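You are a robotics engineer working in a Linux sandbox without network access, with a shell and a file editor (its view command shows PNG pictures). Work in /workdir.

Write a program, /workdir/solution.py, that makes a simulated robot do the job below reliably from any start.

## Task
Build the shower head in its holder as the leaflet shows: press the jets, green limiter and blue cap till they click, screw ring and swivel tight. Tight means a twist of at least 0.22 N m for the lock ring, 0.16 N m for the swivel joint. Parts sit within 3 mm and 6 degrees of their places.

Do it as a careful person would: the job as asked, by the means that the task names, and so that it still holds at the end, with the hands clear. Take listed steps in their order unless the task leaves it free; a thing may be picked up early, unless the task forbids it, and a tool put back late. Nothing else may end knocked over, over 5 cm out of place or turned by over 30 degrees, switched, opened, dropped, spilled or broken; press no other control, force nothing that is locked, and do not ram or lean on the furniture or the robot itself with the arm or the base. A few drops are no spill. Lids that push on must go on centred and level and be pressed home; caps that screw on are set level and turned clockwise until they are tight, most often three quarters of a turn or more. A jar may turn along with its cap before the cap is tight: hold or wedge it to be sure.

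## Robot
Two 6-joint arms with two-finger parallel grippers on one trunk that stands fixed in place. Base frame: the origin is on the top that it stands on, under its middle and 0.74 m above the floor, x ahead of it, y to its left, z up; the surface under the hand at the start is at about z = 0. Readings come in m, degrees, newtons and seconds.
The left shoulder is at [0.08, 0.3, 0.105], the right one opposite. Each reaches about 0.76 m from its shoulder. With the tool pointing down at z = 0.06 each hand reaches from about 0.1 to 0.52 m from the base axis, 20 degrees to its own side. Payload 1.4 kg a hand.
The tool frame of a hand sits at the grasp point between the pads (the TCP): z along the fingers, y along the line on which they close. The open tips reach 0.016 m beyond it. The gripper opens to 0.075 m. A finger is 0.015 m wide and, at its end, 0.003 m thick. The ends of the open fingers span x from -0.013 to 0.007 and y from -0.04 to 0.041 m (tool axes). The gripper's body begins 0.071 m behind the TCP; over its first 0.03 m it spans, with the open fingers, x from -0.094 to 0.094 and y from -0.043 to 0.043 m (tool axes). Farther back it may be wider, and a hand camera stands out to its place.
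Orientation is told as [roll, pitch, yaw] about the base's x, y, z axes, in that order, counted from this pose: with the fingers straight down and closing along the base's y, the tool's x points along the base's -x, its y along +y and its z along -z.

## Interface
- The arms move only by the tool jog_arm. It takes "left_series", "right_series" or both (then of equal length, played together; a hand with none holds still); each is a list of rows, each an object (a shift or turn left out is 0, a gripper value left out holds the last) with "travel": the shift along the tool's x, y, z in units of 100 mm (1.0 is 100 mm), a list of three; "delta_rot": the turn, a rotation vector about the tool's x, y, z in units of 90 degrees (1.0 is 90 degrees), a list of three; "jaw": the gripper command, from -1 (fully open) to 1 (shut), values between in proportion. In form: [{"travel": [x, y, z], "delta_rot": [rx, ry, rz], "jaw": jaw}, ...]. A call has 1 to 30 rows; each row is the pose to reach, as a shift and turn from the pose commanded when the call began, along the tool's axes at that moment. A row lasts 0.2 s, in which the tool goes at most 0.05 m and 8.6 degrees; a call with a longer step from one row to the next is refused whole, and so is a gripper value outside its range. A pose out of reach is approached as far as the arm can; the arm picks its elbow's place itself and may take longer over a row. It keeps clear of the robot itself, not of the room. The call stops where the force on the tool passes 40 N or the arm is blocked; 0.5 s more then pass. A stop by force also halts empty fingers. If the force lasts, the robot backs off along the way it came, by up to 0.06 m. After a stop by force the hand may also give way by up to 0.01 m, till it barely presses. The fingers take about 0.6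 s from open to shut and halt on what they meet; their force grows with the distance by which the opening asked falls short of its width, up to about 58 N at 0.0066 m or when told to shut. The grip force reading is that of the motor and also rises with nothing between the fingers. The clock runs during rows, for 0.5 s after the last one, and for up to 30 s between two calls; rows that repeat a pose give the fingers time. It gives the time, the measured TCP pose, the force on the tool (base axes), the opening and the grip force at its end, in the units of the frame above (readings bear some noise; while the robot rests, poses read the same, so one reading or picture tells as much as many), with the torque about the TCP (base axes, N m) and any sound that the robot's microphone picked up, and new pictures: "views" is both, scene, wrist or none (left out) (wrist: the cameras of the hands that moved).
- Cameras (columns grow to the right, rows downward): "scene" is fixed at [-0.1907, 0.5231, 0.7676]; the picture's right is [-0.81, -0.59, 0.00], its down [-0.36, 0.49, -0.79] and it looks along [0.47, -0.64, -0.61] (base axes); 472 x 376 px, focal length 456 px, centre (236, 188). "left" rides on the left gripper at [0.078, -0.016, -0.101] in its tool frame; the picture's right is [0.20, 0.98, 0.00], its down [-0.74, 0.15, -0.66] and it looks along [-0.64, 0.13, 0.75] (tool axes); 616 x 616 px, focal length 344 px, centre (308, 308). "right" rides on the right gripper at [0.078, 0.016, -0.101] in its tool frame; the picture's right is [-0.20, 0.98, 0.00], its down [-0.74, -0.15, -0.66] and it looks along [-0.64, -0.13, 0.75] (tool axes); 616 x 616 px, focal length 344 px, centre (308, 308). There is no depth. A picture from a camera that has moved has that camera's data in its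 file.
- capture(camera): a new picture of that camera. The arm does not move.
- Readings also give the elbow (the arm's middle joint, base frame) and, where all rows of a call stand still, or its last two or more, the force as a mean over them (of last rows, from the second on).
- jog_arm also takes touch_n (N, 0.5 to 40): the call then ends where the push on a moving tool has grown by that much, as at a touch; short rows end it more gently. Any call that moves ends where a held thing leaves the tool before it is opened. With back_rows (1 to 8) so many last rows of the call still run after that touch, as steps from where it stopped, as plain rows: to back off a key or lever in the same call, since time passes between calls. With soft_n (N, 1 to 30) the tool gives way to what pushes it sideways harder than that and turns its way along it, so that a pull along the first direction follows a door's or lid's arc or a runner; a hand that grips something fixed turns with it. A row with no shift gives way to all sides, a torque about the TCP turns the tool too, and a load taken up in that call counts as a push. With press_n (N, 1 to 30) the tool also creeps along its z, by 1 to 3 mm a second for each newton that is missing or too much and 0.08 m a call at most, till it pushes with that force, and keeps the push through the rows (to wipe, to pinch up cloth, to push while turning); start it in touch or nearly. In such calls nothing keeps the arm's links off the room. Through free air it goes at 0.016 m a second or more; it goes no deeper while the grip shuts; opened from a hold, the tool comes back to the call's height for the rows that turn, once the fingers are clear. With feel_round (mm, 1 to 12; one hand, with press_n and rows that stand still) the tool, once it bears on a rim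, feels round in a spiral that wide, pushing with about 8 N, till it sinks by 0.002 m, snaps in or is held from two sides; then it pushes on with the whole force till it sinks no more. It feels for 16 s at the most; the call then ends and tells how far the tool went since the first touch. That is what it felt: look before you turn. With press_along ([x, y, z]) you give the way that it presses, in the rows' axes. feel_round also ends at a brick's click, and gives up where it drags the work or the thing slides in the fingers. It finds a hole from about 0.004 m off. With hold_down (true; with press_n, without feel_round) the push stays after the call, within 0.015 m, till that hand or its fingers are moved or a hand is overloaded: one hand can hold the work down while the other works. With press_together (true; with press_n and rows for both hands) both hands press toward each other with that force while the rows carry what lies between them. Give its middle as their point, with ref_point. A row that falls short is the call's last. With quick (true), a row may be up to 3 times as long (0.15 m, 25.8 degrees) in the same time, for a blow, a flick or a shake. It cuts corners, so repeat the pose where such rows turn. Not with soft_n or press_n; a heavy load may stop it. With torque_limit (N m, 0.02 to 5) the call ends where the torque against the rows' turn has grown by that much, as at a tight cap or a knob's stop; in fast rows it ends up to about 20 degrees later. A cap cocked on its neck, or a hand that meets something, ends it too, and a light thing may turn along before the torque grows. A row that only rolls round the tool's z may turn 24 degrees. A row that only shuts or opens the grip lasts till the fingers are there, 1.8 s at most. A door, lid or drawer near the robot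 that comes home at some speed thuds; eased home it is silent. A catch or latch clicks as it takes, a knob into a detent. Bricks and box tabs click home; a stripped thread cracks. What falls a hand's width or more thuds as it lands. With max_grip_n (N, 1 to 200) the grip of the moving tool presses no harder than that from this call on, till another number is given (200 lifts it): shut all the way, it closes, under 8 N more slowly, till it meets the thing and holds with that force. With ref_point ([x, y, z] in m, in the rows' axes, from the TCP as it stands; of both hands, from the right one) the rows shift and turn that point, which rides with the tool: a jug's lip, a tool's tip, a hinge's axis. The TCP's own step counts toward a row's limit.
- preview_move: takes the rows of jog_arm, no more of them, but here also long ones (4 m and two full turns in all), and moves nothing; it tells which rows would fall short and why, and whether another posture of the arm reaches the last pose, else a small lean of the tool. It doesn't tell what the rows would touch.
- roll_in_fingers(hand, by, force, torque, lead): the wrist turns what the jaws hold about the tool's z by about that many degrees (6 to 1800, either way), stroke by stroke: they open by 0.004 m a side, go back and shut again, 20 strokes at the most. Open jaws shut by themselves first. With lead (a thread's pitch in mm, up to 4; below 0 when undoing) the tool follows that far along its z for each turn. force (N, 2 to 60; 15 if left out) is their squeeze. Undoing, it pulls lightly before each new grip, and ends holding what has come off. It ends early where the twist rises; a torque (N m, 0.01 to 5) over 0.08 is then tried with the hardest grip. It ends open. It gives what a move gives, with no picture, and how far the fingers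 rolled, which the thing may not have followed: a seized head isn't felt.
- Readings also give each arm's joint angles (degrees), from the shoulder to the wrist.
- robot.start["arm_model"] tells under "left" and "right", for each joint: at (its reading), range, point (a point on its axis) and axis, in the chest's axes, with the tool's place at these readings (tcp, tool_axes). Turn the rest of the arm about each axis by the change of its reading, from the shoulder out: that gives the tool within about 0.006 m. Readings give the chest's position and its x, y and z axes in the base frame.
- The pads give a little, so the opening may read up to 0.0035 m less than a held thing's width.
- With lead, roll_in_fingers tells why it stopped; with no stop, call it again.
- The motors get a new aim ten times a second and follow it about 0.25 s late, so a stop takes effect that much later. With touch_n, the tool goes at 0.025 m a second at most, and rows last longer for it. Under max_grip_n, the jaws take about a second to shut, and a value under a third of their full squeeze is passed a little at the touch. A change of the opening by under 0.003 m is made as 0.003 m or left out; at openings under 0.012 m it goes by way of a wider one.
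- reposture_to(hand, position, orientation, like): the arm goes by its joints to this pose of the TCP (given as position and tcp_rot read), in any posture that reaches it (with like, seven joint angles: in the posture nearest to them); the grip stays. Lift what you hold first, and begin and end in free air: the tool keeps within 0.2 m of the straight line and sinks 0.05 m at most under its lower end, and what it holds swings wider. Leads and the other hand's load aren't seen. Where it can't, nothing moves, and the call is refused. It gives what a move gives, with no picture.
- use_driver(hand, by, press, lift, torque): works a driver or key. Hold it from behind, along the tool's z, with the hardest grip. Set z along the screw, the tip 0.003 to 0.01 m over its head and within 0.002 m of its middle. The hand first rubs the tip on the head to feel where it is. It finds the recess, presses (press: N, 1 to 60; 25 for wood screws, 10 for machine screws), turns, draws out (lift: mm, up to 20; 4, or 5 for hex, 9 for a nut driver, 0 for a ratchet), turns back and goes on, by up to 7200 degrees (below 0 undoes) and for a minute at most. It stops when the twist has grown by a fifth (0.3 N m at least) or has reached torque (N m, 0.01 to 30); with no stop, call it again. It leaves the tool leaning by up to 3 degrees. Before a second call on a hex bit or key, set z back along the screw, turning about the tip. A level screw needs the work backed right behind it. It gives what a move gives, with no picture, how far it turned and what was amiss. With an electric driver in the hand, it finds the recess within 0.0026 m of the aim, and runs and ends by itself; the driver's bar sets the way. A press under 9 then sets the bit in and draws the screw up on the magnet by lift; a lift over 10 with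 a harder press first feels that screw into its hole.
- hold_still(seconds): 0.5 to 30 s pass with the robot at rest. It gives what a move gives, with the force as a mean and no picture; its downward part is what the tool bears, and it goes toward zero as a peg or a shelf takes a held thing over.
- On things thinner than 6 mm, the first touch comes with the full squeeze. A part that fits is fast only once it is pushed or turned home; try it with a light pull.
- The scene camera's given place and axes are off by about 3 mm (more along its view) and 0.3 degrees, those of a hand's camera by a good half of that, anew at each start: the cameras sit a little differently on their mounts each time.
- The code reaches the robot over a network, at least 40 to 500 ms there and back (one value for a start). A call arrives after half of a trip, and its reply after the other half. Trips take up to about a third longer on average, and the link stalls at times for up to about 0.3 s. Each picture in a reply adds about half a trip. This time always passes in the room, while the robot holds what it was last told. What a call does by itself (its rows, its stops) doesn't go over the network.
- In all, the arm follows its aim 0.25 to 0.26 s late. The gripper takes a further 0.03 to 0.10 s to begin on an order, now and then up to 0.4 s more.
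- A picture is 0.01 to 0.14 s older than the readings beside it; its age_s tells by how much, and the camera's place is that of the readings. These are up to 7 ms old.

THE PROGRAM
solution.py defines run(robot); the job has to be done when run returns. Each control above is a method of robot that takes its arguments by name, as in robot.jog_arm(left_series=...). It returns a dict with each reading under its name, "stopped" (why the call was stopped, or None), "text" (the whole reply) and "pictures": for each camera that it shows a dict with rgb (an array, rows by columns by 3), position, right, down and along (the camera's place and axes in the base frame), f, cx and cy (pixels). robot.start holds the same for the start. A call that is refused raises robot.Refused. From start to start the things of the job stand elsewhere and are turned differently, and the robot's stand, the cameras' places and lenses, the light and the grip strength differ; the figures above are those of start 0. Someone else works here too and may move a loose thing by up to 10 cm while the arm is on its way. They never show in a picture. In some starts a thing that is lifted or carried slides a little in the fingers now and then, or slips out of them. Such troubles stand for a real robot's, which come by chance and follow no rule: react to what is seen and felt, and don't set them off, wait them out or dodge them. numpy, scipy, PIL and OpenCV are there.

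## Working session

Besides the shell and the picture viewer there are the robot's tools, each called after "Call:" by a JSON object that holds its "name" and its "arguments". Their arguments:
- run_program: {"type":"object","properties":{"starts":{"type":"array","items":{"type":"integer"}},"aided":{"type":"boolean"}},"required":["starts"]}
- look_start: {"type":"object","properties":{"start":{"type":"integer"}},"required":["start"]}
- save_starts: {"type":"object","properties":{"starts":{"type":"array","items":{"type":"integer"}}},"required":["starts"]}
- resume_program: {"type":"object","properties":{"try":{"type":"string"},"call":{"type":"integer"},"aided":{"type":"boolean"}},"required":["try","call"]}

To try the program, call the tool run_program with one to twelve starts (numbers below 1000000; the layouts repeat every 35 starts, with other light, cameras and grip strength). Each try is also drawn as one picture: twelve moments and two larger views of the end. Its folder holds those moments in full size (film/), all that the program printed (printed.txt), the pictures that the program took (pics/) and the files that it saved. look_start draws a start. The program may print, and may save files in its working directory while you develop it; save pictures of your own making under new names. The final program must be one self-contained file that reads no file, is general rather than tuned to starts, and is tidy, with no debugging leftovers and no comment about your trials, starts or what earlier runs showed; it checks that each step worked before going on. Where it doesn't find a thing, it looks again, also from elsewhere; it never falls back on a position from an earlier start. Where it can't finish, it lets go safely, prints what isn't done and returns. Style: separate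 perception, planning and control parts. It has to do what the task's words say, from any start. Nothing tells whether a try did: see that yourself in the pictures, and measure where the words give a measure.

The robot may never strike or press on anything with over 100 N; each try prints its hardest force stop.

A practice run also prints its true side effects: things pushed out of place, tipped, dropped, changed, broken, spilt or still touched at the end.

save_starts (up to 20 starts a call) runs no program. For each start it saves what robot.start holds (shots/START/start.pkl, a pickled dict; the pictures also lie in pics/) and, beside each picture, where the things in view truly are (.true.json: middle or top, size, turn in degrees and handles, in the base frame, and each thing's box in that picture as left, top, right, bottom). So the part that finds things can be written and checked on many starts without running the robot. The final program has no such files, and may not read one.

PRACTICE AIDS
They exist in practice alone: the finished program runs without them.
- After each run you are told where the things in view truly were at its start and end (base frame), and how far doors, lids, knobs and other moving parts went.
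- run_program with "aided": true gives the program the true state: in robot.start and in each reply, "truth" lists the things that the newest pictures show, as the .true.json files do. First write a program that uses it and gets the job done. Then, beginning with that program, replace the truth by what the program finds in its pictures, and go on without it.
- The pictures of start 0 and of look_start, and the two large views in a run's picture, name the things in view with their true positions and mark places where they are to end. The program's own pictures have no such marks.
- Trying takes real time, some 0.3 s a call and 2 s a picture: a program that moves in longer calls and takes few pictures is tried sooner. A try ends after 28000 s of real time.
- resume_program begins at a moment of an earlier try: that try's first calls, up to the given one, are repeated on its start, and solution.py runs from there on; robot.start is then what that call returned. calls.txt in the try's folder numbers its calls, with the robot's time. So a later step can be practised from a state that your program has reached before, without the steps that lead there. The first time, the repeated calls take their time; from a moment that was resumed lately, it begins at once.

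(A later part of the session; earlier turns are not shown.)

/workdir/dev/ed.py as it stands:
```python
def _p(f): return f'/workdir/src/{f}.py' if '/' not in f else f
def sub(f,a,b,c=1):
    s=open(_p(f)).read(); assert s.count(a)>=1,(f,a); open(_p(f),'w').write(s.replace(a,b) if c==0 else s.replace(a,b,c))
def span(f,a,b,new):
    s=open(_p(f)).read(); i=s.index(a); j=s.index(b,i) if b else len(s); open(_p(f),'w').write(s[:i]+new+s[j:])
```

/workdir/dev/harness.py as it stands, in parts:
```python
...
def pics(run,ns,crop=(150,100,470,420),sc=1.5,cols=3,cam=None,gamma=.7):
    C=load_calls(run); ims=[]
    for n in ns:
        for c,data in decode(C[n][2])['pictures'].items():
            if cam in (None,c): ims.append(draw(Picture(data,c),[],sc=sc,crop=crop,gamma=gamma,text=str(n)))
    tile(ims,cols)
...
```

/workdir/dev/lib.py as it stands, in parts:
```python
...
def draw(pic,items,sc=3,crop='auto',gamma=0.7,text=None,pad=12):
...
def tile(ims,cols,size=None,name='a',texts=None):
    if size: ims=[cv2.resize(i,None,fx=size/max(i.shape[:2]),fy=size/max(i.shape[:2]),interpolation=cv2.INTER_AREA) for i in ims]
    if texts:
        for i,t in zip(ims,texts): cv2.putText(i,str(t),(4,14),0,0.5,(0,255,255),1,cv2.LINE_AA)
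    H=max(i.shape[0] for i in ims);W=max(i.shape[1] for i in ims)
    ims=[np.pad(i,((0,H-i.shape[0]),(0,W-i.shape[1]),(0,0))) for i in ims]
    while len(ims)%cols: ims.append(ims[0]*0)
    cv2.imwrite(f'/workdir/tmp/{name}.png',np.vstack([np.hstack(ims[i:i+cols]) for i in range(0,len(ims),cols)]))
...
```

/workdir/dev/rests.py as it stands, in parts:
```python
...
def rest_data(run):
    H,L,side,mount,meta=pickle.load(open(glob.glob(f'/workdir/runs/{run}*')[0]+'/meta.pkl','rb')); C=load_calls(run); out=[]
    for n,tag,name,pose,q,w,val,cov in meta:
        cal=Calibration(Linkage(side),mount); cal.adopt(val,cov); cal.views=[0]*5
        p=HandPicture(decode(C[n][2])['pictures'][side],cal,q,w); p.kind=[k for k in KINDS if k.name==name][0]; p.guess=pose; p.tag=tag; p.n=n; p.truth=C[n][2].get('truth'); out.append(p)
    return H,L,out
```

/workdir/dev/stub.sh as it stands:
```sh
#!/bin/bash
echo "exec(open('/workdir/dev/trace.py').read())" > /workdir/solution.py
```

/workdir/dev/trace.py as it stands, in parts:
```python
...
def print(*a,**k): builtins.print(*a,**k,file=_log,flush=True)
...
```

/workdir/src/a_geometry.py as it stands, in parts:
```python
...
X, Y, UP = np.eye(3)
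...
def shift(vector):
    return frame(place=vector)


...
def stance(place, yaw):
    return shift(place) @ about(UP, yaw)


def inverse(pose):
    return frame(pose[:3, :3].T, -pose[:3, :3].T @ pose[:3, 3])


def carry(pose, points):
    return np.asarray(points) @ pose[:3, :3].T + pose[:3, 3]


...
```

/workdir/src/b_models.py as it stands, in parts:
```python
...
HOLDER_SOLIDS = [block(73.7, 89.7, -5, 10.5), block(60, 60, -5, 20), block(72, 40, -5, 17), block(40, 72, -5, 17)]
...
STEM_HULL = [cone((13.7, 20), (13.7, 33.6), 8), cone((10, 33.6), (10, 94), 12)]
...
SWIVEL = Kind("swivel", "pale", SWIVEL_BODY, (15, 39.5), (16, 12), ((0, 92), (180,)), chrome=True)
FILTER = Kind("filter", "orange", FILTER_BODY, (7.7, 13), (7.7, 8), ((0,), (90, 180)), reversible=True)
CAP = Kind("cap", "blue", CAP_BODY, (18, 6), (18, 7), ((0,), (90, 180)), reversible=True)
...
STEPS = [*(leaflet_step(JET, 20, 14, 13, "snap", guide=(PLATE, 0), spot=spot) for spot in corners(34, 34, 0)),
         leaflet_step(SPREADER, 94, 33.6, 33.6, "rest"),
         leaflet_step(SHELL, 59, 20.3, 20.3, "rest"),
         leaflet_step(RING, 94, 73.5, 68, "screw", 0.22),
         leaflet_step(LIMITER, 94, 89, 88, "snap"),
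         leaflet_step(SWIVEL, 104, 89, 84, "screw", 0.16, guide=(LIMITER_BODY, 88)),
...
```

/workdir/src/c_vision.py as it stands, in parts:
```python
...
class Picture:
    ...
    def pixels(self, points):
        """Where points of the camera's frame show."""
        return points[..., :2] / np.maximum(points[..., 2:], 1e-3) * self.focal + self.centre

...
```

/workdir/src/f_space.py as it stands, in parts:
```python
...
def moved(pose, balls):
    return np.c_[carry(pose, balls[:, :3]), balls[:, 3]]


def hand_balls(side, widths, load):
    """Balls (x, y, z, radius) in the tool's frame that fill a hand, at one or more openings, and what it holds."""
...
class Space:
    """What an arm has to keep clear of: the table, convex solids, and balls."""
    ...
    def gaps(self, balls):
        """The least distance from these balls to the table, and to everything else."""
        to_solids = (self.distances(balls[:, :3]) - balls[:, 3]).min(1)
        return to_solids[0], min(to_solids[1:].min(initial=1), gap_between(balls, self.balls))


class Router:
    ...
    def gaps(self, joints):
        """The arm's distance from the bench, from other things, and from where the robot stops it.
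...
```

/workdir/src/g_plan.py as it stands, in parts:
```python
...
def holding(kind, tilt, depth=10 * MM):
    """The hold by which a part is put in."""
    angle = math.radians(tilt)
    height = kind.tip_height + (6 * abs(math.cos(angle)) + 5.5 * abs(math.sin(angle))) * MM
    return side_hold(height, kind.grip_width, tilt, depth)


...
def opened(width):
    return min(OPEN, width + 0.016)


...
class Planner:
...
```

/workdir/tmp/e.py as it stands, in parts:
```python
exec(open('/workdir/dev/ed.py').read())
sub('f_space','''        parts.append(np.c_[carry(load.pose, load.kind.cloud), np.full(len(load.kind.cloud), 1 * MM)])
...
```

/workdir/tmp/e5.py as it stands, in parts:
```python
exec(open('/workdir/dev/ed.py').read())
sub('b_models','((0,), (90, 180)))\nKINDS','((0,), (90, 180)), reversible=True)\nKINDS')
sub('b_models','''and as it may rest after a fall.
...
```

View /workdir/tmp/a.png

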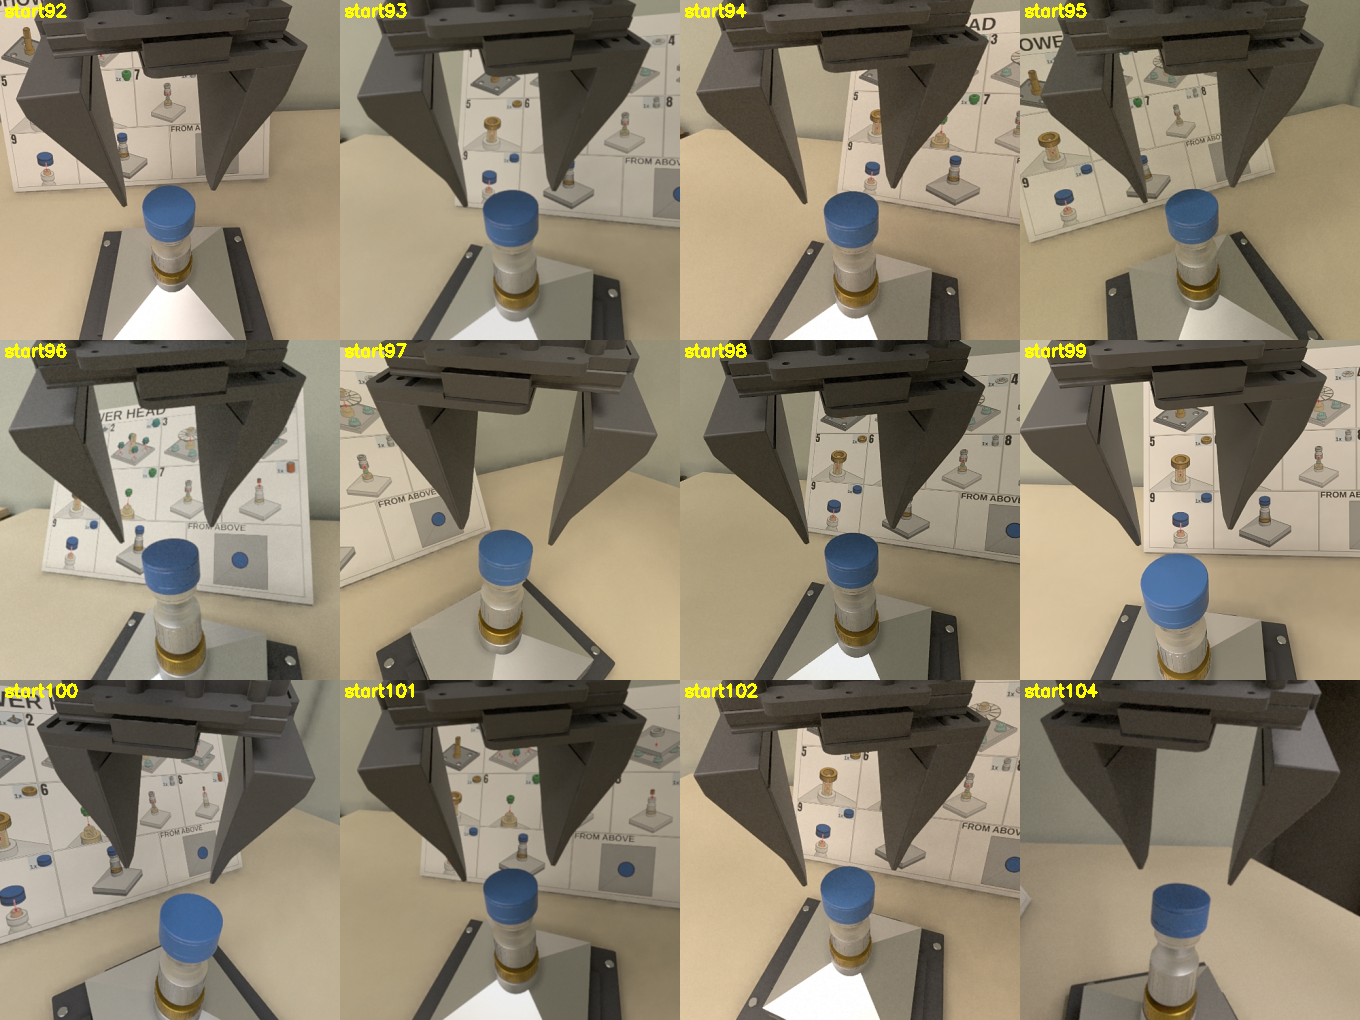

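```bash
cd /workdir; cat src/g_plan.py
```

```text
# =============================================================================
# Planning: views, grasps and places to set things down
# =============================================================================

OPEN = 0.075
HOVER = 0.05
TIPS = np.array([0, 0, 0.0163])
DRAWN_IN = np.array([0.0, -38, 104, 84, 90, 0])
RAISED = np.array([0.0, -20, 50, 75, 90, 0])

# A way to hold a part: its pose in the tool's frame, its width between the pads, and its tilt to the fingers.
Hold = namedtuple("Hold", "pose width tilt")
# A way to take a part: with which hold, at which pose of the tool, and how easy that is.
Grasp = namedtuple("Grasp", "arm thing hold tool ease")
# A way to drag a part: the pose of the tool with its shut fingertips at the part, and the shift to give it.
Haul = namedtuple("Haul", "arm thing tool way ease")
# A way to put a part in: its yaw, how far it can be turned clockwise from there, and how easy that is.
Entry = namedtuple("Entry", "yaw stroke ease")


def side_hold(height, width, tilt, depth):
    """The axis of a part crosses the pads at this height and depth, tilted about the closing line."""
    return Hold(inverse(shift(UP * height) @ hand_turn(0, tilt) @ shift((0, 0, -depth))), width, tilt)


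def holding(kind, tilt, depth=10 * MM):
    """The hold by which a part is put in."""
    angle = math.radians(tilt)
    height = kind.tip_height + (6 * abs(math.cos(angle)) + 5.5 * abs(math.sin(angle))) * MM
    return side_hold(height, kind.grip_width, tilt, depth)


def holds_between(kind, one, other):
    """The holds with which a part can be taken from one resting pose and left in another."""
    holds = [holding(kind, tilt) for tilt in (*range(-48, 41, 8), *range(44, 65, 4))]
    if kind.waist and max(tilt_of(one), tilt_of(other)) > 20:
        holds, depths = [], (10 * MM, 13.5 * MM)
        for tilt, depth in itertools.product(range(-156, 157, 6), depths):
            holds += [holding(kind, tilt, depth)] * (abs(tilt) < 110)
            holds += [side_hold(kind.waist[1] * MM, 2 * kind.waist[0] * MM, tilt, depth)] * (abs(tilt) > 70)
        for tilt, depth, end in itertools.product(range(-45, 46, 15), depths, (90, -90)):
            endwise = about(Y, tilt) @ about(X, end) @ about(UP, 90) @ shift(-kind.middle)
            holds.append(Hold(shift(UP * depth) @ endwise, kind.height, tilt))
    return [hold for hold in holds if clears_bench(one, hold) and clears_bench(other, hold)]


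def clears_bench(pose, hold):
    balls = hand_balls("right", hold.width, None)
    return any((carry(tool, balls[:, :3])[:, 2] - balls[:, 3]).min() > 1.6 * MM for tool in tool_poses(pose, hold)[:2])


def pressing(kind, tilt):
    """The shut fingertips just over a part's top, told as a hold."""
    corner = -math.copysign(min(abs(tilt), 5), tilt) * MM
    tool = shift(UP * (kind.height + 4 * MM)) @ hand_turn(0, tilt) @ shift((corner, 0, -TIPS[2]))
    return Hold(inverse(tool), 0, tilt)


def tips_at(point, yaw, lean, roll):
    """The tool pose that has the lowest edge of the shut fingertips on a point."""
    turn = hand_turn(yaw, lean) @ about(UP, roll)
    tips = carry(turn, corners(6, 2.8, TIPS[2] / MM) * MM)
    return shift(point - tips[tips[:, 2] < tips[:, 2].min() + 1 * MM].mean(0)) @ turn


def hooks(thing, root):
    """Tool poses with the shut fingertips in a part's bore, if it has one."""
    top = thing.place + thing.kind.middle
    turns = itertools.product((0, -20, 20, -50, 50), range(0, 81, 5), (90, -90, 0))
    return [tips_at(top, bearing(top - root) + yaw, lean, roll) for yaw, lean, roll in turns
            if thing.upright and thing.kind.bored]


def pushes(thing, heading):
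    """Tool poses with a flat side of the shut fingers at the bench, just behind a part that is to go this way."""
    back = ((carry(thing.pose, thing.kind.cloud) - thing.place) @ heading).min() - 0.014
    behind, tools = thing.place * (1, 1, 0) + back * heading + UP * 3 * MM, []
    for side, skew, lean in itertools.product((90, -90), (0, -20, 20), range(0, 66, 5)):
        yaw = bearing(heading) - side + skew
        point = behind + carry(about(UP, yaw), X * lean / 6 * MM)
        tools += [tips_at(point, yaw, lean, roll) for roll in (0, side)]
    return tools


def tilt_cost(tilt):
    return abs(tilt - 5) / 8 + (tilt / 14) ** 2


def opened(width):
    return min(OPEN, width + 0.016)


def way_up(linkage, tool, height=HOVER):
    """The shift from a tool pose at the bench to above it; a stretched arm draws back as well."""
    out = (tool[:3, 3] - linkage.root) * (1, 1, 0)
    return height * (UP - 0.4 * unit(out) * (length(out) > 0.62))


def spins(pose):
    """The pose turned about the part's own axis in all the ways that keep its y axis level."""
    if abs(pose[2, 2]) > 0.99:
        return [pose @ about(UP, spin) for spin in range(0, 360, 12)]
    level = math.degrees(math.atan2(pose[2, 1], pose[2, 0]))
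    return [pose @ about(UP, level + spin) for spin in (0, 180)]


def tool_poses(pose, hold):
    """The poses in which a tool that points down well enough has a resting part in this hold."""
    back = inverse(hold.pose)
    return [tool for tool in (spun @ back for spun in spins(pose)) if tool[2, 2] < -0.55 and abs(tool[2, 1]) < 0.1]


class Planner:
    TILTS = (10, 0, 20, -10, 30, -20, 38, -30, 45, 52)

    def __init__(self, scene, arms):
        self.scene, self.arms, self.failures, self.caution = scene, arms, [], 0.0
        self.random, self.builders = np.random.default_rng(0), (None, {})

    @property
    def able(self):
        """The arms that are calibrated."""
        return [arm for arm in self.arms if len(arm.calibration.views) > 1]

    def robot_balls(self, arm=None):
        """The balls of the robot, but for those of the given arm."""
        return np.vstack([STAND_BALLS, *(balls for other in self.arms if other is not arm
                                         for balls in other.balls(other.joints))])

    def in_the_way(self, arm, joints):
        """The balls of the robot that may show in the pictures of an arm's camera."""
        return np.vstack([self.robot_balls(arm), *arm.balls(joints)[1:]])

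    def space(self, balls, without=None):
        loose = [(thing.kind.hull, thing.pose) for thing in self.scene.loose if thing is not without]
        return Space(self.scene.fixtures() + loose, balls)

    def router(self, arm, widths, load=None, without=None):
        """A router for an arm; the other one is parked before this one moves, and gets a wide berth."""
        other = next(each for each in self.arms if each is not arm)
        balls = [balls + (0, 0, 0, berth) for balls, berth in zip(other.balls(other.parking), (0.04, 0.04, -0.004))]
        barred = np.vstack([BARRED_BALLS, arm_balls(other.linkage, other.parking, PALM_BALLS * MM)[2]])
        return Router(arm.calibration, self.space(np.vstack([STAND_BALLS, *balls]), without), barred, widths, load)

    def route(self, arm, goal):
        """Joint positions that lead an arm to a goal, well over the bench and as clear of things as can be."""
        router = self.router(arm, max(arm.width, arm.opening), arm.load)
        margins = np.array([0.06, 0.022 if len(arm.calibration.views) > 2 else 0.045, 0.006])
        for share in (1, 0.7, 0.4):
            route = router.route(arm.joints, goal, (margins + (0, self.caution, self.caution / 2)) * share)
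            if route:
                return route
        raise Trouble(f"there is no free route for the {arm.side} arm")

    # ---- views

    def view(self, router, point, distance, yaw, lean, gaps=(0.07, 0.04, 0.015)):
        """Joints from which the camera looks at a point past the fingers, near a wished yaw and lean; or None."""
        calibration, linkage = router.calibration, router.calibration.linkage
        back = shift(-calibration.mount[:3, 3] - distance * unit((-0.36, -0.05 * linkage.sign, 1)))
        wishes = sorted(itertools.product(range(-100, 101, 20), range(-20, 61, 10)),
                        key=lambda wish: abs(wish[0] - yaw) / 3 + abs(wish[1] - lean))
        for yaw, lean in wishes:
            joints = calibration.solve(shift(point) @ hand_turn(bearing(point - linkage.root) + yaw, lean) @ back)
            if linkage.room(joints) > 3 and (router.gaps(joints) > gaps).all():
                return joints
        return None

    def search_view(self, wanted, favoured):
        """The arm and the joints that show most of the wanted cells of the bench."""
        best = 0.0, None, None
        aims = self.scene.cells[self.random.choice(wanted.size, 14, p=wanted.ravel() / wanted.sum())]
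        for arm in self.able:
            router, frame_of_view = self.router(arm, OPEN), arm.field_of_view(OPEN)
            for point in aims:
                joints = self.view(router, point, self.random.uniform(0.26, 0.4), self.random.uniform(-70, 70), 10)
                if joints is not None:
                    camera, balls = arm.calibration.camera(joints), self.in_the_way(arm, joints)
                    gain = wanted[self.scene.cells_shown(frame_of_view, camera, balls)].sum()
                    best = max(best, (gain if arm is favoured else 0.4 * gain, arm, joints), key=lambda entry: entry[0])
        return best[1:]

    def vantage(self, arm, tool, body, pose, shunned=()):
        """Joints near a tool pose from which the camera shows a body well, past what the hand holds; or None."""
        router, picture = self.router(arm, arm.width, arm.load), arm.field_of_view(arm.width)
        screens = [screen for screen in self.scene.screens() if screen[0] is not body and not (
            screen[0] is HOLDER and body in (PLATE, STEM))]
        best, highest = None, 0.0
        for aside, rise in ((0, 0), (0, 0.03), (0.03, 0), (0.055, 0.01), (0.08, 0.025), (0.11, 0.05)):
            for out in spokes(np.arange(8 if aside else 1) * math.tau / 8):
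                moved = shift(aside * out + rise * UP) @ tool
                joints = arm.calibration.solve(moved)
                if arm.linkage.room(joints) < 2 or (router.gaps(joints) < (0.015, 0.008, 0.004)).any() or any(
                        router.span(joints, other) < 0.03 for other in shunned):
                    continue
                back = inverse(arm.calibration.camera(joints))
                held = [(arm.load.kind.body, moved @ arm.load.pose)] if arm.load else []
                count = Trace(picture, body, back @ pose, [(screen, back @ at) for screen, at in screens + held]).count
                score = math.sqrt(count) * (1 - 2.5 * (aside + rise))
                if score > highest:
                    best, highest = joints, score
        return best

    def parking(self, arm):
        router = self.router(arm, OPEN)
        choices = [RAISED + (swing, 0, 0, 0, 0, 0) for swing in (-15, 0, -30, 15, 30)]
        return max(choices, key=lambda joints: min(*router.gaps(joints)[1:], 0.03))

    # ---- grasps

    @staticmethod
    def ease(router, tool, least_gap, way=None):
        """How easy a tool pose is for an arm, with the way up from it; -inf if it can't be had."""
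        calibration = router.calibration
        way = way_up(calibration.linkage, tool) if way is None else way
        joints = [calibration.solve(shift(rise) @ tool) for rise in (0 * way, 0.01 * unit(way), way)]
        room = min(map(calibration.linkage.room, joints))
        if room < 1.5:
            return -math.inf
        gaps = np.array([router.gaps(each) for each in joints])
        if (gaps.min(0) < (1.5 * MM, least_gap, 0)).any():
            return -math.inf
        clearance = min(gaps[1, 0], 0.018) / 2 + min(gaps[1:, 1].min(), 0.014) + min(gaps[:, 2].min() - 0.01, 0)
        reach = calibration.linkage.wrist_reach(joints[0])
        strain = abs(joints[0][5]) / 30 + abs(joints[0][4] - 90) / 15 + 14 * reach ** 2
        return clearance / MM + min(room, 10) / 2 - strain

    @staticmethod
    def blindness(router, tool, point, rise):
        """What it costs if something stands between the camera and a point, at a tool pose or over it."""
        eye = (tool @ router.calibration.mount)[:3, 3]
        sight = np.vstack([np.linspace(eye + UP * up, point + UP * up / 4, 14)[:-3] for up in (0, rise)])
        return 10 * (router.space.distances(sight)[1:].min() < 4 * MM)

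    def grasps(self, arm, thing, holds, former=None):
        """The ways for an arm to take a part with these holds, easiest first. former is where it is till then."""
        routers = {width: self.router(arm, (width, opened(width)), without=former or thing)
                   for width in {hold.width for hold in holds}}
        found = []
        for hold in holds:
            router = routers[hold.width]
            for tool in tool_poses(thing.pose, hold):
                ease = self.ease(router, tool, 2 * MM) - self.mistrust(arm, tool)
                if ease > -math.inf:
                    ease -= self.blindness(router, tool, thing.place, HOVER)
                    exact = hold._replace(pose=inverse(tool) @ thing.pose) if thing.kind.square else hold
                    found.append(Grasp(arm, thing, exact, tool, ease))
        return sorted(found, key=lambda grasp: -grasp.ease)

    def mistrust(self, arm, tool):
        """What it costs that grasps like this one have come to nothing."""
        steps = [untwist(inverse(grasp.tool) @ tool) for grasp in self.failures if grasp.arm is arm]
        count = sum(length(step[:3]) < 0.02 and length(step[3:]) < 0.4 for step in steps)
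        return 7 * count if count < 3 else math.inf

    def hover_height(self, step):
        """How high a part's foot is held over its place before it goes in."""
        tops = [part.pose[2, 3] + part.kind.height for part in self.scene.built]
        return (step.mouth if step.spot.any() else max([94 * MM, *tops])) + 0.022

    def entry(self, arm, step, held, router=None, rise=None):
        """The easiest way to put a held part in from so high, or None."""
        router = router or self.router(arm, (step.kind.grip_width, opened(step.kind.grip_width)))
        spot, rise = carry(self.scene.holder, step.spot) + UP * step.home, rise or self.hover_height(step) - step.home
        yaws = bearing(self.scene.holder[:, 0]) + np.arange(0, 360, 90 if step.kind.square else 10)
        tools = [stance(spot, yaw) @ inverse(held) for yaw in yaws]
        eases = np.array([self.ease(router, tool, 0.3 * MM, UP * rise) for tool in tools])
        if step.spot.any():
            eases -= [self.blindness(router, tool, spot + step.kind.middle, rise) for tool in tools]
        entries = []
        for count in range(3, 13) if step.fixing == "screw" else (0,):
            worst = np.min([np.roll(eases, back) for back in range(count + 1)], axis=0)
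            entries.append(Entry(yaws[worst.argmax()], count * 10, worst.max() + count * 0.8))
        best = max(entries, key=lambda entry: entry.ease)
        return best if best.ease > -math.inf else None

    def builder(self, step, favoured):
        """The arm that is to put a part in: the favoured one, unless the other has it much easier."""
        if self.builders[0] is not step:
            eases = {}
            for arm, tilt in itertools.product(self.able, self.TILTS):
                entry = self.entry(arm, step, holding(step.kind, tilt).pose)
                eases[arm] = max(eases.get(arm, -math.inf), entry.ease - tilt_cost(tilt) if entry else -math.inf)
            self.builders = step, eases
        return max(self.able, key=lambda arm: self.builders[1][arm] + 4 * (arm is favoured))

    def direct_grasp(self, arm, thing, step):
        """The best grasp with which the arm can both take the part and put it in, or None."""
        if not thing.upright:
            return None
        kind, found = thing.kind, []
        router = self.router(arm, (kind.grip_width, opened(kind.grip_width)), without=thing)
        for tilt in self.TILTS:
            for grasp in self.grasps(arm, thing, [holding(kind, tilt)])[:6 if kind.square else 1]:
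                entry = self.entry(arm, step, grasp.hold.pose, router)
                if entry:
                    found.append(grasp._replace(ease=grasp.ease + entry.ease - tilt_cost(tilt)))
        return max(found, key=lambda grasp: grasp.ease, default=None)

    def best_hold(self, arm, step, way):
        """The best hold of a sort (holding or pressing) on a part that is in its place, and the entry for it."""
        holds = [way(step.kind, tilt) for tilt in self.TILTS]
        router = self.router(arm, holds[0].width and opened(holds[0].width))
        found = [(hold, self.entry(arm, step, hold.pose, router, 0.035)) for hold in holds]
        found = [(hold, entry) for hold, entry in found if entry]
        if not found:
            raise Trouble(f"the {step.kind.name} can't be reached in its place")
        return max(found, key=lambda each: each[1].ease - tilt_cost(each[0].tilt))

    # ---- setting down

    def room_at(self, spots, thing):
        """How far these spots of the bench are from everything but one part."""
        space, points = self.space(STAND_BALLS, thing), spots.reshape(-1, 3) * (1, 1, 0) + UP * 0.008
        to_stand = (np.linalg.norm(points[:, None] - space.balls[:, :3], axis=2) - space.balls[:, 3]).min(1)
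        return np.minimum(space.distances(points)[1:].min(0), to_stand).reshape(spots.shape[:-1])

    def free_spots(self, thing, builder):
        """Spots of the bench with room for a part, the handiest for the building arm first."""
        spots = self.scene.cells.reshape(*self.scene.unseen.shape, 3)[::2, ::2].reshape(-1, 3)
        room = self.room_at(spots, thing) - max(thing.kind.radius, thing.kind.height / 2)
        reach = np.linalg.norm((spots - builder.linkage.root)[:, :2], axis=1)
        cost = np.abs(reach - 0.3) + 0.25 * np.linalg.norm(spots - thing.place, axis=1) - 4 * np.minimum(room, 0.07)
        usable = (room > 0.015) & self.scene.over_bench(spots, 0.1) & (reach > 0.17) & (reach < 0.56)
        return spots[usable][np.argsort(cost[usable])]

    def handy(self, builder, step, thing, former):
        """Whether the building arm gets on easily with a part that rests so: puts it in, or stands it up."""
        kind = thing.kind
        if thing.upright:
            return any(self.grasps(builder, thing, [hold], former) and self.entry(builder, step, hold.pose)
                       for hold in (holding(kind, tilt) for tilt in self.TILTS))
        grasps = self.grasps(builder, thing, holds_between(kind, thing.pose, kind.releases[1]), former)
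        return bool(grasps) and grasps[0].ease > 16

    def set_down(self, arm, thing, hold, rest, step, handy=True):
        """A resting pose in which the arm can leave a part that it holds so, if need be handy for its step; or None."""
        builder = self.builder(step, arm)
        router, tried = self.router(arm, (hold.width, opened(hold.width)), without=thing), 0
        kind, back, rolls = thing.kind, inverse(hold.pose), spins(rest) if abs(rest[2, 2]) < 0.99 else [rest]
        for spot in self.free_spots(thing, builder)[:300]:
            poses = [stance(spot, yaw) @ rolled for yaw in range(0, 360, 20) for rolled in rolls]
            eases = np.array([self.ease(router, pose @ back, 8 * MM) if (pose @ back)[2, 2] < 0
                              else -math.inf for pose in poses])
            order = [index for index in np.argsort(-eases) if eases[index] > -math.inf]
            for index in order if tilt_of(rest) > 20 or kind.square else order[:1]:
                if not handy or self.handy(builder, step, Thing(kind, kind.settled(poses[index])), thing):
                    return poses[index]
            tried += bool(order)
            if tried > 6:
                break
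        return None

    def relay(self, thing, step, bonus):
        """A grasp and a resting pose that bring a part nearer to being put in, or None.
        Standing it up is worth the bonus in ease."""
        choices = []
        for rest, arm in itertools.product(thing.kind.releases[:1 if thing.upright else None], self.able):
            grasps = self.grasps(arm, thing, holds_between(thing.kind, thing.pose, rest))
            lean = tilt_of(rest) - tilt_of(thing.kind.settled(rest))
            extra = bonus * (tilt_of(rest) < 20) + 2 * (arm is self.builder(step, arm)) - lean / 4
            scores = [grasp.ease - angle_between(grasp.tool[:3, 2], -UP) / 12 + extra for grasp in grasps]
            choices += sorted(zip(scores, grasps, itertools.repeat(rest)), key=lambda choice: -choice[0])[:4]
        for _, grasp, rest in sorted(choices, key=lambda choice: -choice[0]):
            if self.set_down(grasp.arm, thing, grasp.hold, rest, step) is not None:
                return grasp, rest
        return None

    # ---- dragging

    def ways_to_drag(self, thing):
        """Straight lines of shifts from a part, and what each gains in room or reach; nothing where it is blocked."""
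        ways = spokes(np.arange(24) * math.tau / 24)[:, None] * np.arange(0, 0.16, 0.015)[:, None]
        spots, cloud = thing.place * (1, 1, 0) + ways, carry(thing.pose, thing.kind.cloud)
        outline = cloud[(cloud @ spokes(np.arange(12) * math.tau / 12).T).argmax(0)]
        outline = np.vstack([outline, (outline + np.roll(outline, 1, 0)) / 2])
        room = self.room_at(ways[:, :, None] + outline, thing).min(2)
        clear = np.logical_and.accumulate(room > min(room[0, 0] - 1 * MM, 3 * MM), axis=1)
        strain = np.min([np.abs(np.linalg.norm(spots - arm.linkage.root, axis=2) - 0.38) for arm in self.able], axis=0)
        worth = 0.3 * np.minimum(room, 0.05) - np.maximum(strain, 0.2) - 0.03 * np.linalg.norm(ways, axis=2)
        return ways, np.where(clear & self.scene.over_bench(spots, 0.05), worth - worth[0, 0], 0)

    def easiest(self, arm, router, tools):
        """The few easiest of some tool poses for dragging, each with its ease."""
        eases = [self.ease(router, tool, 2 * MM) - angle_between(tool[:3, 2], -UP) / 6 - self.mistrust(arm, tool)
                 for tool in tools]
        return [(eases[index], tools[index]) for index in np.argsort(eases)[::-1][:6] if eases[index] > -math.inf]

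    def haul(self, thing):
        """The best way to drag a part that no hand can take, or None."""
        (ways, gains), found = self.ways_to_drag(thing), []
        for arm in self.able:
            router, wary = self.router(arm, 0.0, without=thing), self.router(arm, 0.0)
            hooked = self.easiest(arm, router, hooks(thing, arm.linkage.root))
            for line_of_ways, line_of_gains in zip(ways, gains):
                heading, count = unit(line_of_ways[1]), line_of_gains.argmax() + 1
                for ease, tool in hooked + self.easiest(arm, wary, pushes(thing, heading)) if count > 1 else ():
                    for way, gain in zip(line_of_ways[:count], line_of_gains):
                        if self.ease(router, shift(way + 0.015 * heading) @ tool, 1 * MM) == -math.inf:
                            break
                        if gain > 4 * MM:
                            found.append(Haul(arm, thing, tool, way + 0.015 * heading, ease + 200 * gain))
        return max(found, key=lambda haul: haul.ease, default=None)
```

```bash
cd /workdir; for s in 80 84; do grep -A14 "plan filter" runs/055_start$s/log.txt | cut -c1-170 | head -22; echo; done
```

```text
#388 plan filter (165 198 10) T(161 193 11)/0 tilt0 0 by right tilt 30 w 15 ease 37.5 direct
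#399 close_on (9.6 0.0 27.5) ax(-28.5 -0.0) q0.80/77 w 0.014
#400   load (9.0 -0.1 26.7) ax(-28.5 -0.1) d(-0.7 -0.1 -0.8) 0.2deg q0.80/45 0.80 w 0.014
Trying again: the filter can't be put in as it is held.
#402   load (9.1 -0.1 26.6) ax(-28.5 -0.2) d(0.1 -0.0 -0.1) 0.1deg q0.77/45 0.79 w 0.014
#406 put_down (-170 170 0) now fil(-171 168 10)33/0 T(-176 164 11)/0
#406 plan filter (-171 168 10) T(-176 164 11)/0 tilt0 0 by right tilt 20 w 15 ease 46.8 direct
#415 close_on (6.1 0.0 28.8) ax(-19.1 -0.0) q0.81/80 w 0.014
#416   load (6.4 -0.1 29.0) ax(-19.2 -0.1) d(0.3 -0.1 0.3) 0.1deg q0.83/47 0.83 w 0.014
#417   load (6.4 -0.0 29.1) ax(-19.5 -0.1) d(0.0 0.0 0.1) 0.4deg q0.84/47 0.84 w 0.014
#417 sight_mark holder q0.88/71 guide q0.64/178 mark (-0.3 -0.2 0.5) plate (0.4 -0.3) -0.2
#418   load (6.4 -0.0 29.2) ax(-19.6 -0.1) d(-0.0 0.0 0.1) 0.1deg q0.83/47 0.83 w 0.014
#418 line_up yaw 3 stroke 0 ease 23.5
#420 enter (1.3 0.9 -6.6)
#425 sight_mark holder q0.86/71 guide q0.65/154 mark (-0.7 0.4 0.3) plate (0.4 -0.3) -0.2
#425 in_place filter True fast True h -1.0 q0.92/46 shown 1.00 T(-5 -3 137)/0
#425 plan cap (-128 286 8) T(-134 280 9)/0 tilt0 0 by right tilt 20 w 36 ease 42.1 direct
#434 close_on (5.5 -0.0 22.2) ax(-19.3 0.0) q0.83/81 w 0.0347
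#435   load (5.3 0.1 22.0) ax(-19.6 -0.1) d(-0.1 0.1 -0.2) 0.3deg q0.97/41 0.97 w 0.0347
#436   load (5.3 0.1 22.7) ax(-21.0 -0.1) d(-0.1 -0.0 0.7) 1.5deg q0.93/42 0.93 w 0.0347
#436 sight_mark holder q0.92/69 guide q0.65/152 mark (-0.2 -0.2 0.1) plate (0.4 -0.3) -0.2

#649 plan filter (109 182 10) T(119 182 11)/0 tilt0 0 by right tilt 30 w 15 ease 40.9 direct
#655 close_on (9.8 -0.0 28.6) ax(-28.2 0.0) q0.81/78 w 0.014
#656   load (7.8 0.1 27.2) ax(-28.5 -0.1) d(-2.0 0.1 -1.4) 0.4deg q0.84/41 0.84 w 0.014
Trying again: the filter can't be put in as it is held.
#658   load (7.8 0.1 27.1) ax(-28.5 -0.2) d(0.0 -0.0 -0.1) 0.1deg q0.83/41 0.83 w 0.014
#662 put_down (-80 170 0) now fil(-82 169 10)36/0 T(-71 169 11)/0
#662 plan filter (-82 169 10) T(-71 169 11)/0 tilt0 0 by right tilt 20 w 15 ease 45.3 direct
#669 close_on (6.5 0.0 29.2) ax(-19.2 -0.0) q0.89/81 w 0.014
#670   load (6.1 0.1 28.9) ax(-19.2 -0.0) d(-0.4 0.1 -0.3) 0.1deg q0.92/46 0.92 w 0.014
#671   load (6.1 0.2 28.9) ax(-19.3 -0.2) d(0.0 0.0 -0.0) 0.2deg q0.91/45 0.91 w 0.014
#671 sight_mark holder q0.94/87 guide q0.64/172 mark (-0.3 0.2 0.7) plate (0.3 0.1) -0.1
#672   load (6.1 0.2 28.9) ax(-19.4 -0.2) d(-0.0 -0.0 0.0) 0.1deg q0.92/45 0.92 w 0.014
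#672 line_up yaw -2 stroke 0 ease 22.1
#674 enter (0.9 0.0 -8.2)
#679 sight_mark holder q0.96/87 guide q0.63/150 mark (-0.3 -0.2 0.2) plate (0.3 0.1) -0.1
#679 in_place filter True fast True h -1.0 q0.93/47 shown 1.00 T(11 -1 137)/0
#679 plan cap (-100 369 9) T(-89 366 9)/0 tilt0 0 by left tilt 0 w 36 ease 24.4 relay to 0 [4s]
#688 close_on (0.1 -0.0 21.5) ax(-0.3 0.0) q0.89/93 w 0.035
#689   load (-0.1 -0.2 21.1) ax(-0.2 -0.1) d(-0.2 -0.2 -0.5) 0.1deg q0.97/49 0.97 w 0.035
#690   load (-0.1 -0.2 21.1) ax(-0.1 -0.1) d(-0.0 -0.0 0.0) 0.1deg q0.96/49 0.96 w 0.035
#694 put_down (-80 200 0) now cap(-71 198 9)62/0 T(-62 197 9)/0
```

```bash
cd /workdir; export OMP_NUM_THREADS=1; cat > tmp/t.py <<'EOF'
exec(open('/workdir/dev/harness.py').read())
built=[]
for st in STEPS:
    fx=[(HOLDER_SOLIDS+STEM_HULL,np.eye(4))]+[(k.hull,p) for k,p in built]
    sp=Space(fx,np.array([[5,5,5,.01]])); row=[]
    for t in sorted(Planner.TILTS):
        h=holding(st.kind,t); b=hand_balls('right',(h.width,opened(h.width)),None)
        g=[sp.gaps(moved(stance(st.spot+UP*st.home,y)@inverse(h.pose),b))[1]*1e3 for y in range(0,360,10)]
        row.append(f'{t}:{max(g):.1f}')
    print(st.kind.name,*row); built.append((st.kind,shift(st.spot+UP*st.home)))
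EOF
python3 tmp/t.py; ls runs/055_start80/pics | wc -l; python3 - <<'EOF'
exec(open('/workdir/dev/harness.py').read())
pics('055_start80',[399,415,418,425],crop=(200,150,420,400),sc=2.2,cols=4)
EOF
```

```text
jet -30:5.5 -20:5.5 -10:5.4 0:5.2 10:5.4 20:5.6 30:5.7 38:5.8 45:5.8 52:5.8
jet -30:5.5 -20:5.5 -10:5.4 0:5.2 10:5.4 20:5.6 30:5.7 38:5.8 45:5.8 52:5.8
jet -30:5.5 -20:5.5 -10:5.4 0:5.2 10:5.4 20:5.6 30:5.7 38:5.8 45:5.8 52:5.8
jet -30:5.5 -20:5.5 -10:5.4 0:5.2 10:5.4 20:5.6 30:5.7 38:5.8 45:5.8 52:5.8
spreader -30:5.3 -20:5.3 -10:5.0 0:5.0 10:5.2 20:5.0 30:5.0 38:5.5 45:5.0 52:5.0
shell -30:8.5 -20:8.2 -10:8.0 0:8.0 10:8.3 20:8.0 30:8.0 38:8.5 45:8.5 52:8.5
lock ring -30:4.2 -20:4.2 -10:4.1 0:3.9 10:4.1 20:4.3 30:4.4 38:4.5 45:4.5 52:4.5
limiter -30:3.1 -20:3.1 -10:3.0 0:2.8 10:3.0 20:3.2 30:3.3 38:3.4 45:3.4 52:3.4
swivel -30:19.3 -20:19.3 -10:19.2 0:19.0 10:19.2 20:19.4 30:19.5 38:19.6 45:19.6 52:19.6
filter -30:1.3 -20:1.3 -10:1.2 0:1.0 10:1.2 20:1.4 30:1.5 38:1.6 45:1.6 52:1.6
cap -30:1.5 -20:1.5 -10:1.6 0:1.7 10:1.5 20:1.5 30:1.5 38:1.5 45:1.5 52:1.5
228
```

View /workdir/tmp/a.png

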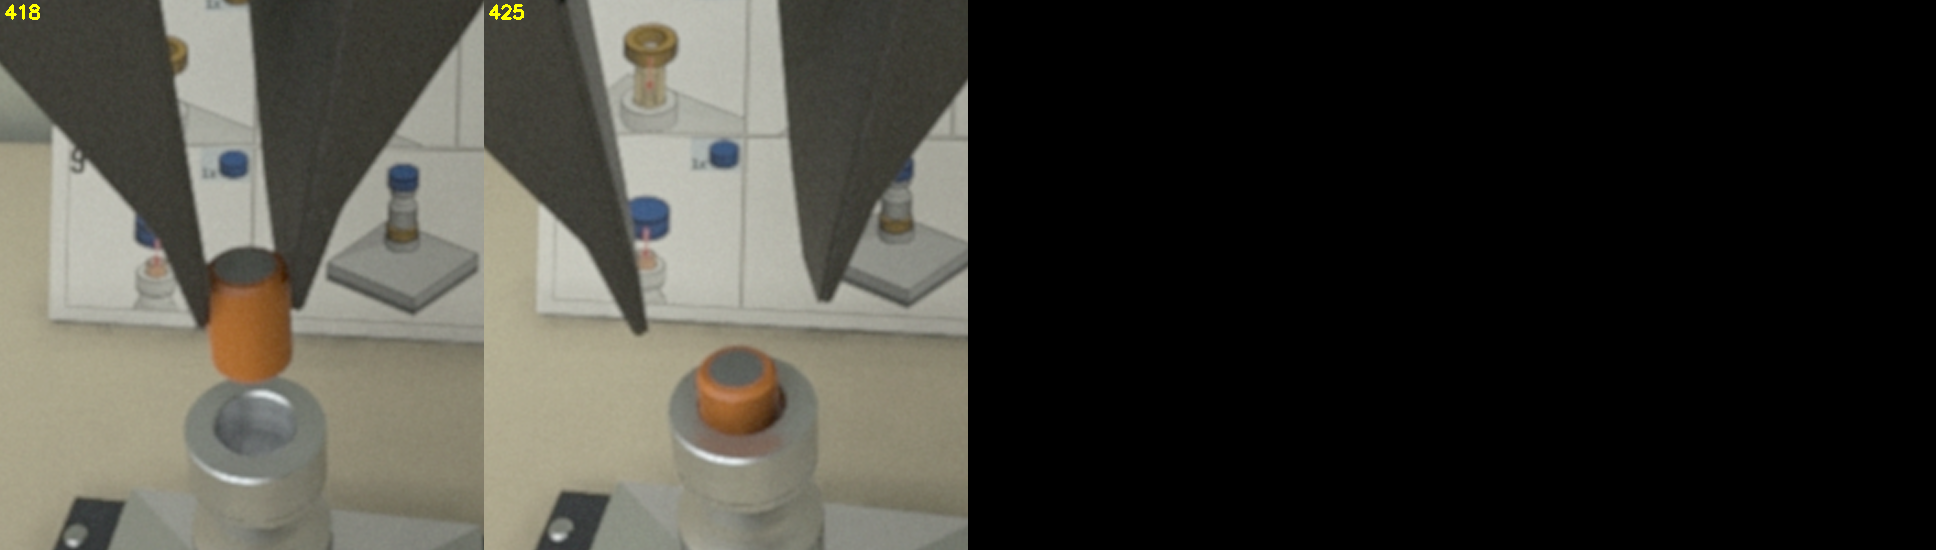

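```bash
cd /workdir; export OMP_NUM_THREADS=1; cat dev/rests.py | head -30; cat > tmp/t.py <<'EOF'
exec(open('/workdir/dev/rests.py').read())
ims=[]
for run in ('037_start21','037_start18'):
    H,L,P=rest_data(run)
    for p in P:
        if p.kind is FILTER:
            u=p.pixels(carry(inverse(p.pose),carry(p.guess,p.kind.middle)))
            if 40<u.min() and u.max()<576: ims.append(draw(p,[],sc=3,crop=(u[0]-35,u[1]-35,u[0]+35,u[1]+35),text=f'{p.tag}'))
print(len(ims)); tile(ims[:32],8)
EOF
python3 tmp/t.py
```

```text
exec(open('/workdir/dev/harness.py').read())
def rest_data(run):
    H,L,side,mount,meta=pickle.load(open(glob.glob(f'/workdir/runs/{run}*')[0]+'/meta.pkl','rb')); C=load_calls(run); out=[]
    for n,tag,name,pose,q,w,val,cov in meta:
        cal=Calibration(Linkage(side),mount); cal.adopt(val,cov); cal.views=[0]*5
        p=HandPicture(decode(C[n][2])['pictures'][side],cal,q,w); p.kind=[k for k in KINDS if k.name==name][0]; p.guess=pose; p.tag=tag; p.n=n; p.truth=C[n][2].get('truth'); out.append(p)
    return H,L,out
16
```

View /workdir/tmp/a.png

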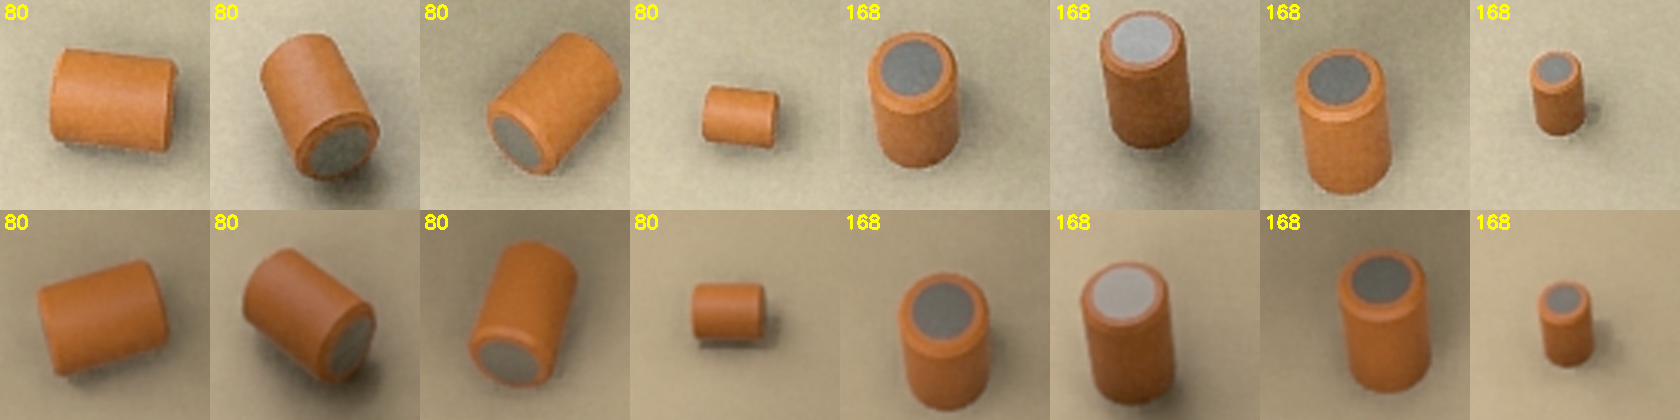

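```bash
cd /workdir; python3 - <<'EOF'
exec(open('/workdir/dev/ed.py').read())
sub('b_models','FILTER_BODY, (7.7, 13),','FILTER_BODY, (7.7, 13.9),')
EOF
dev/stub.sh
```

```text
(no output)
```

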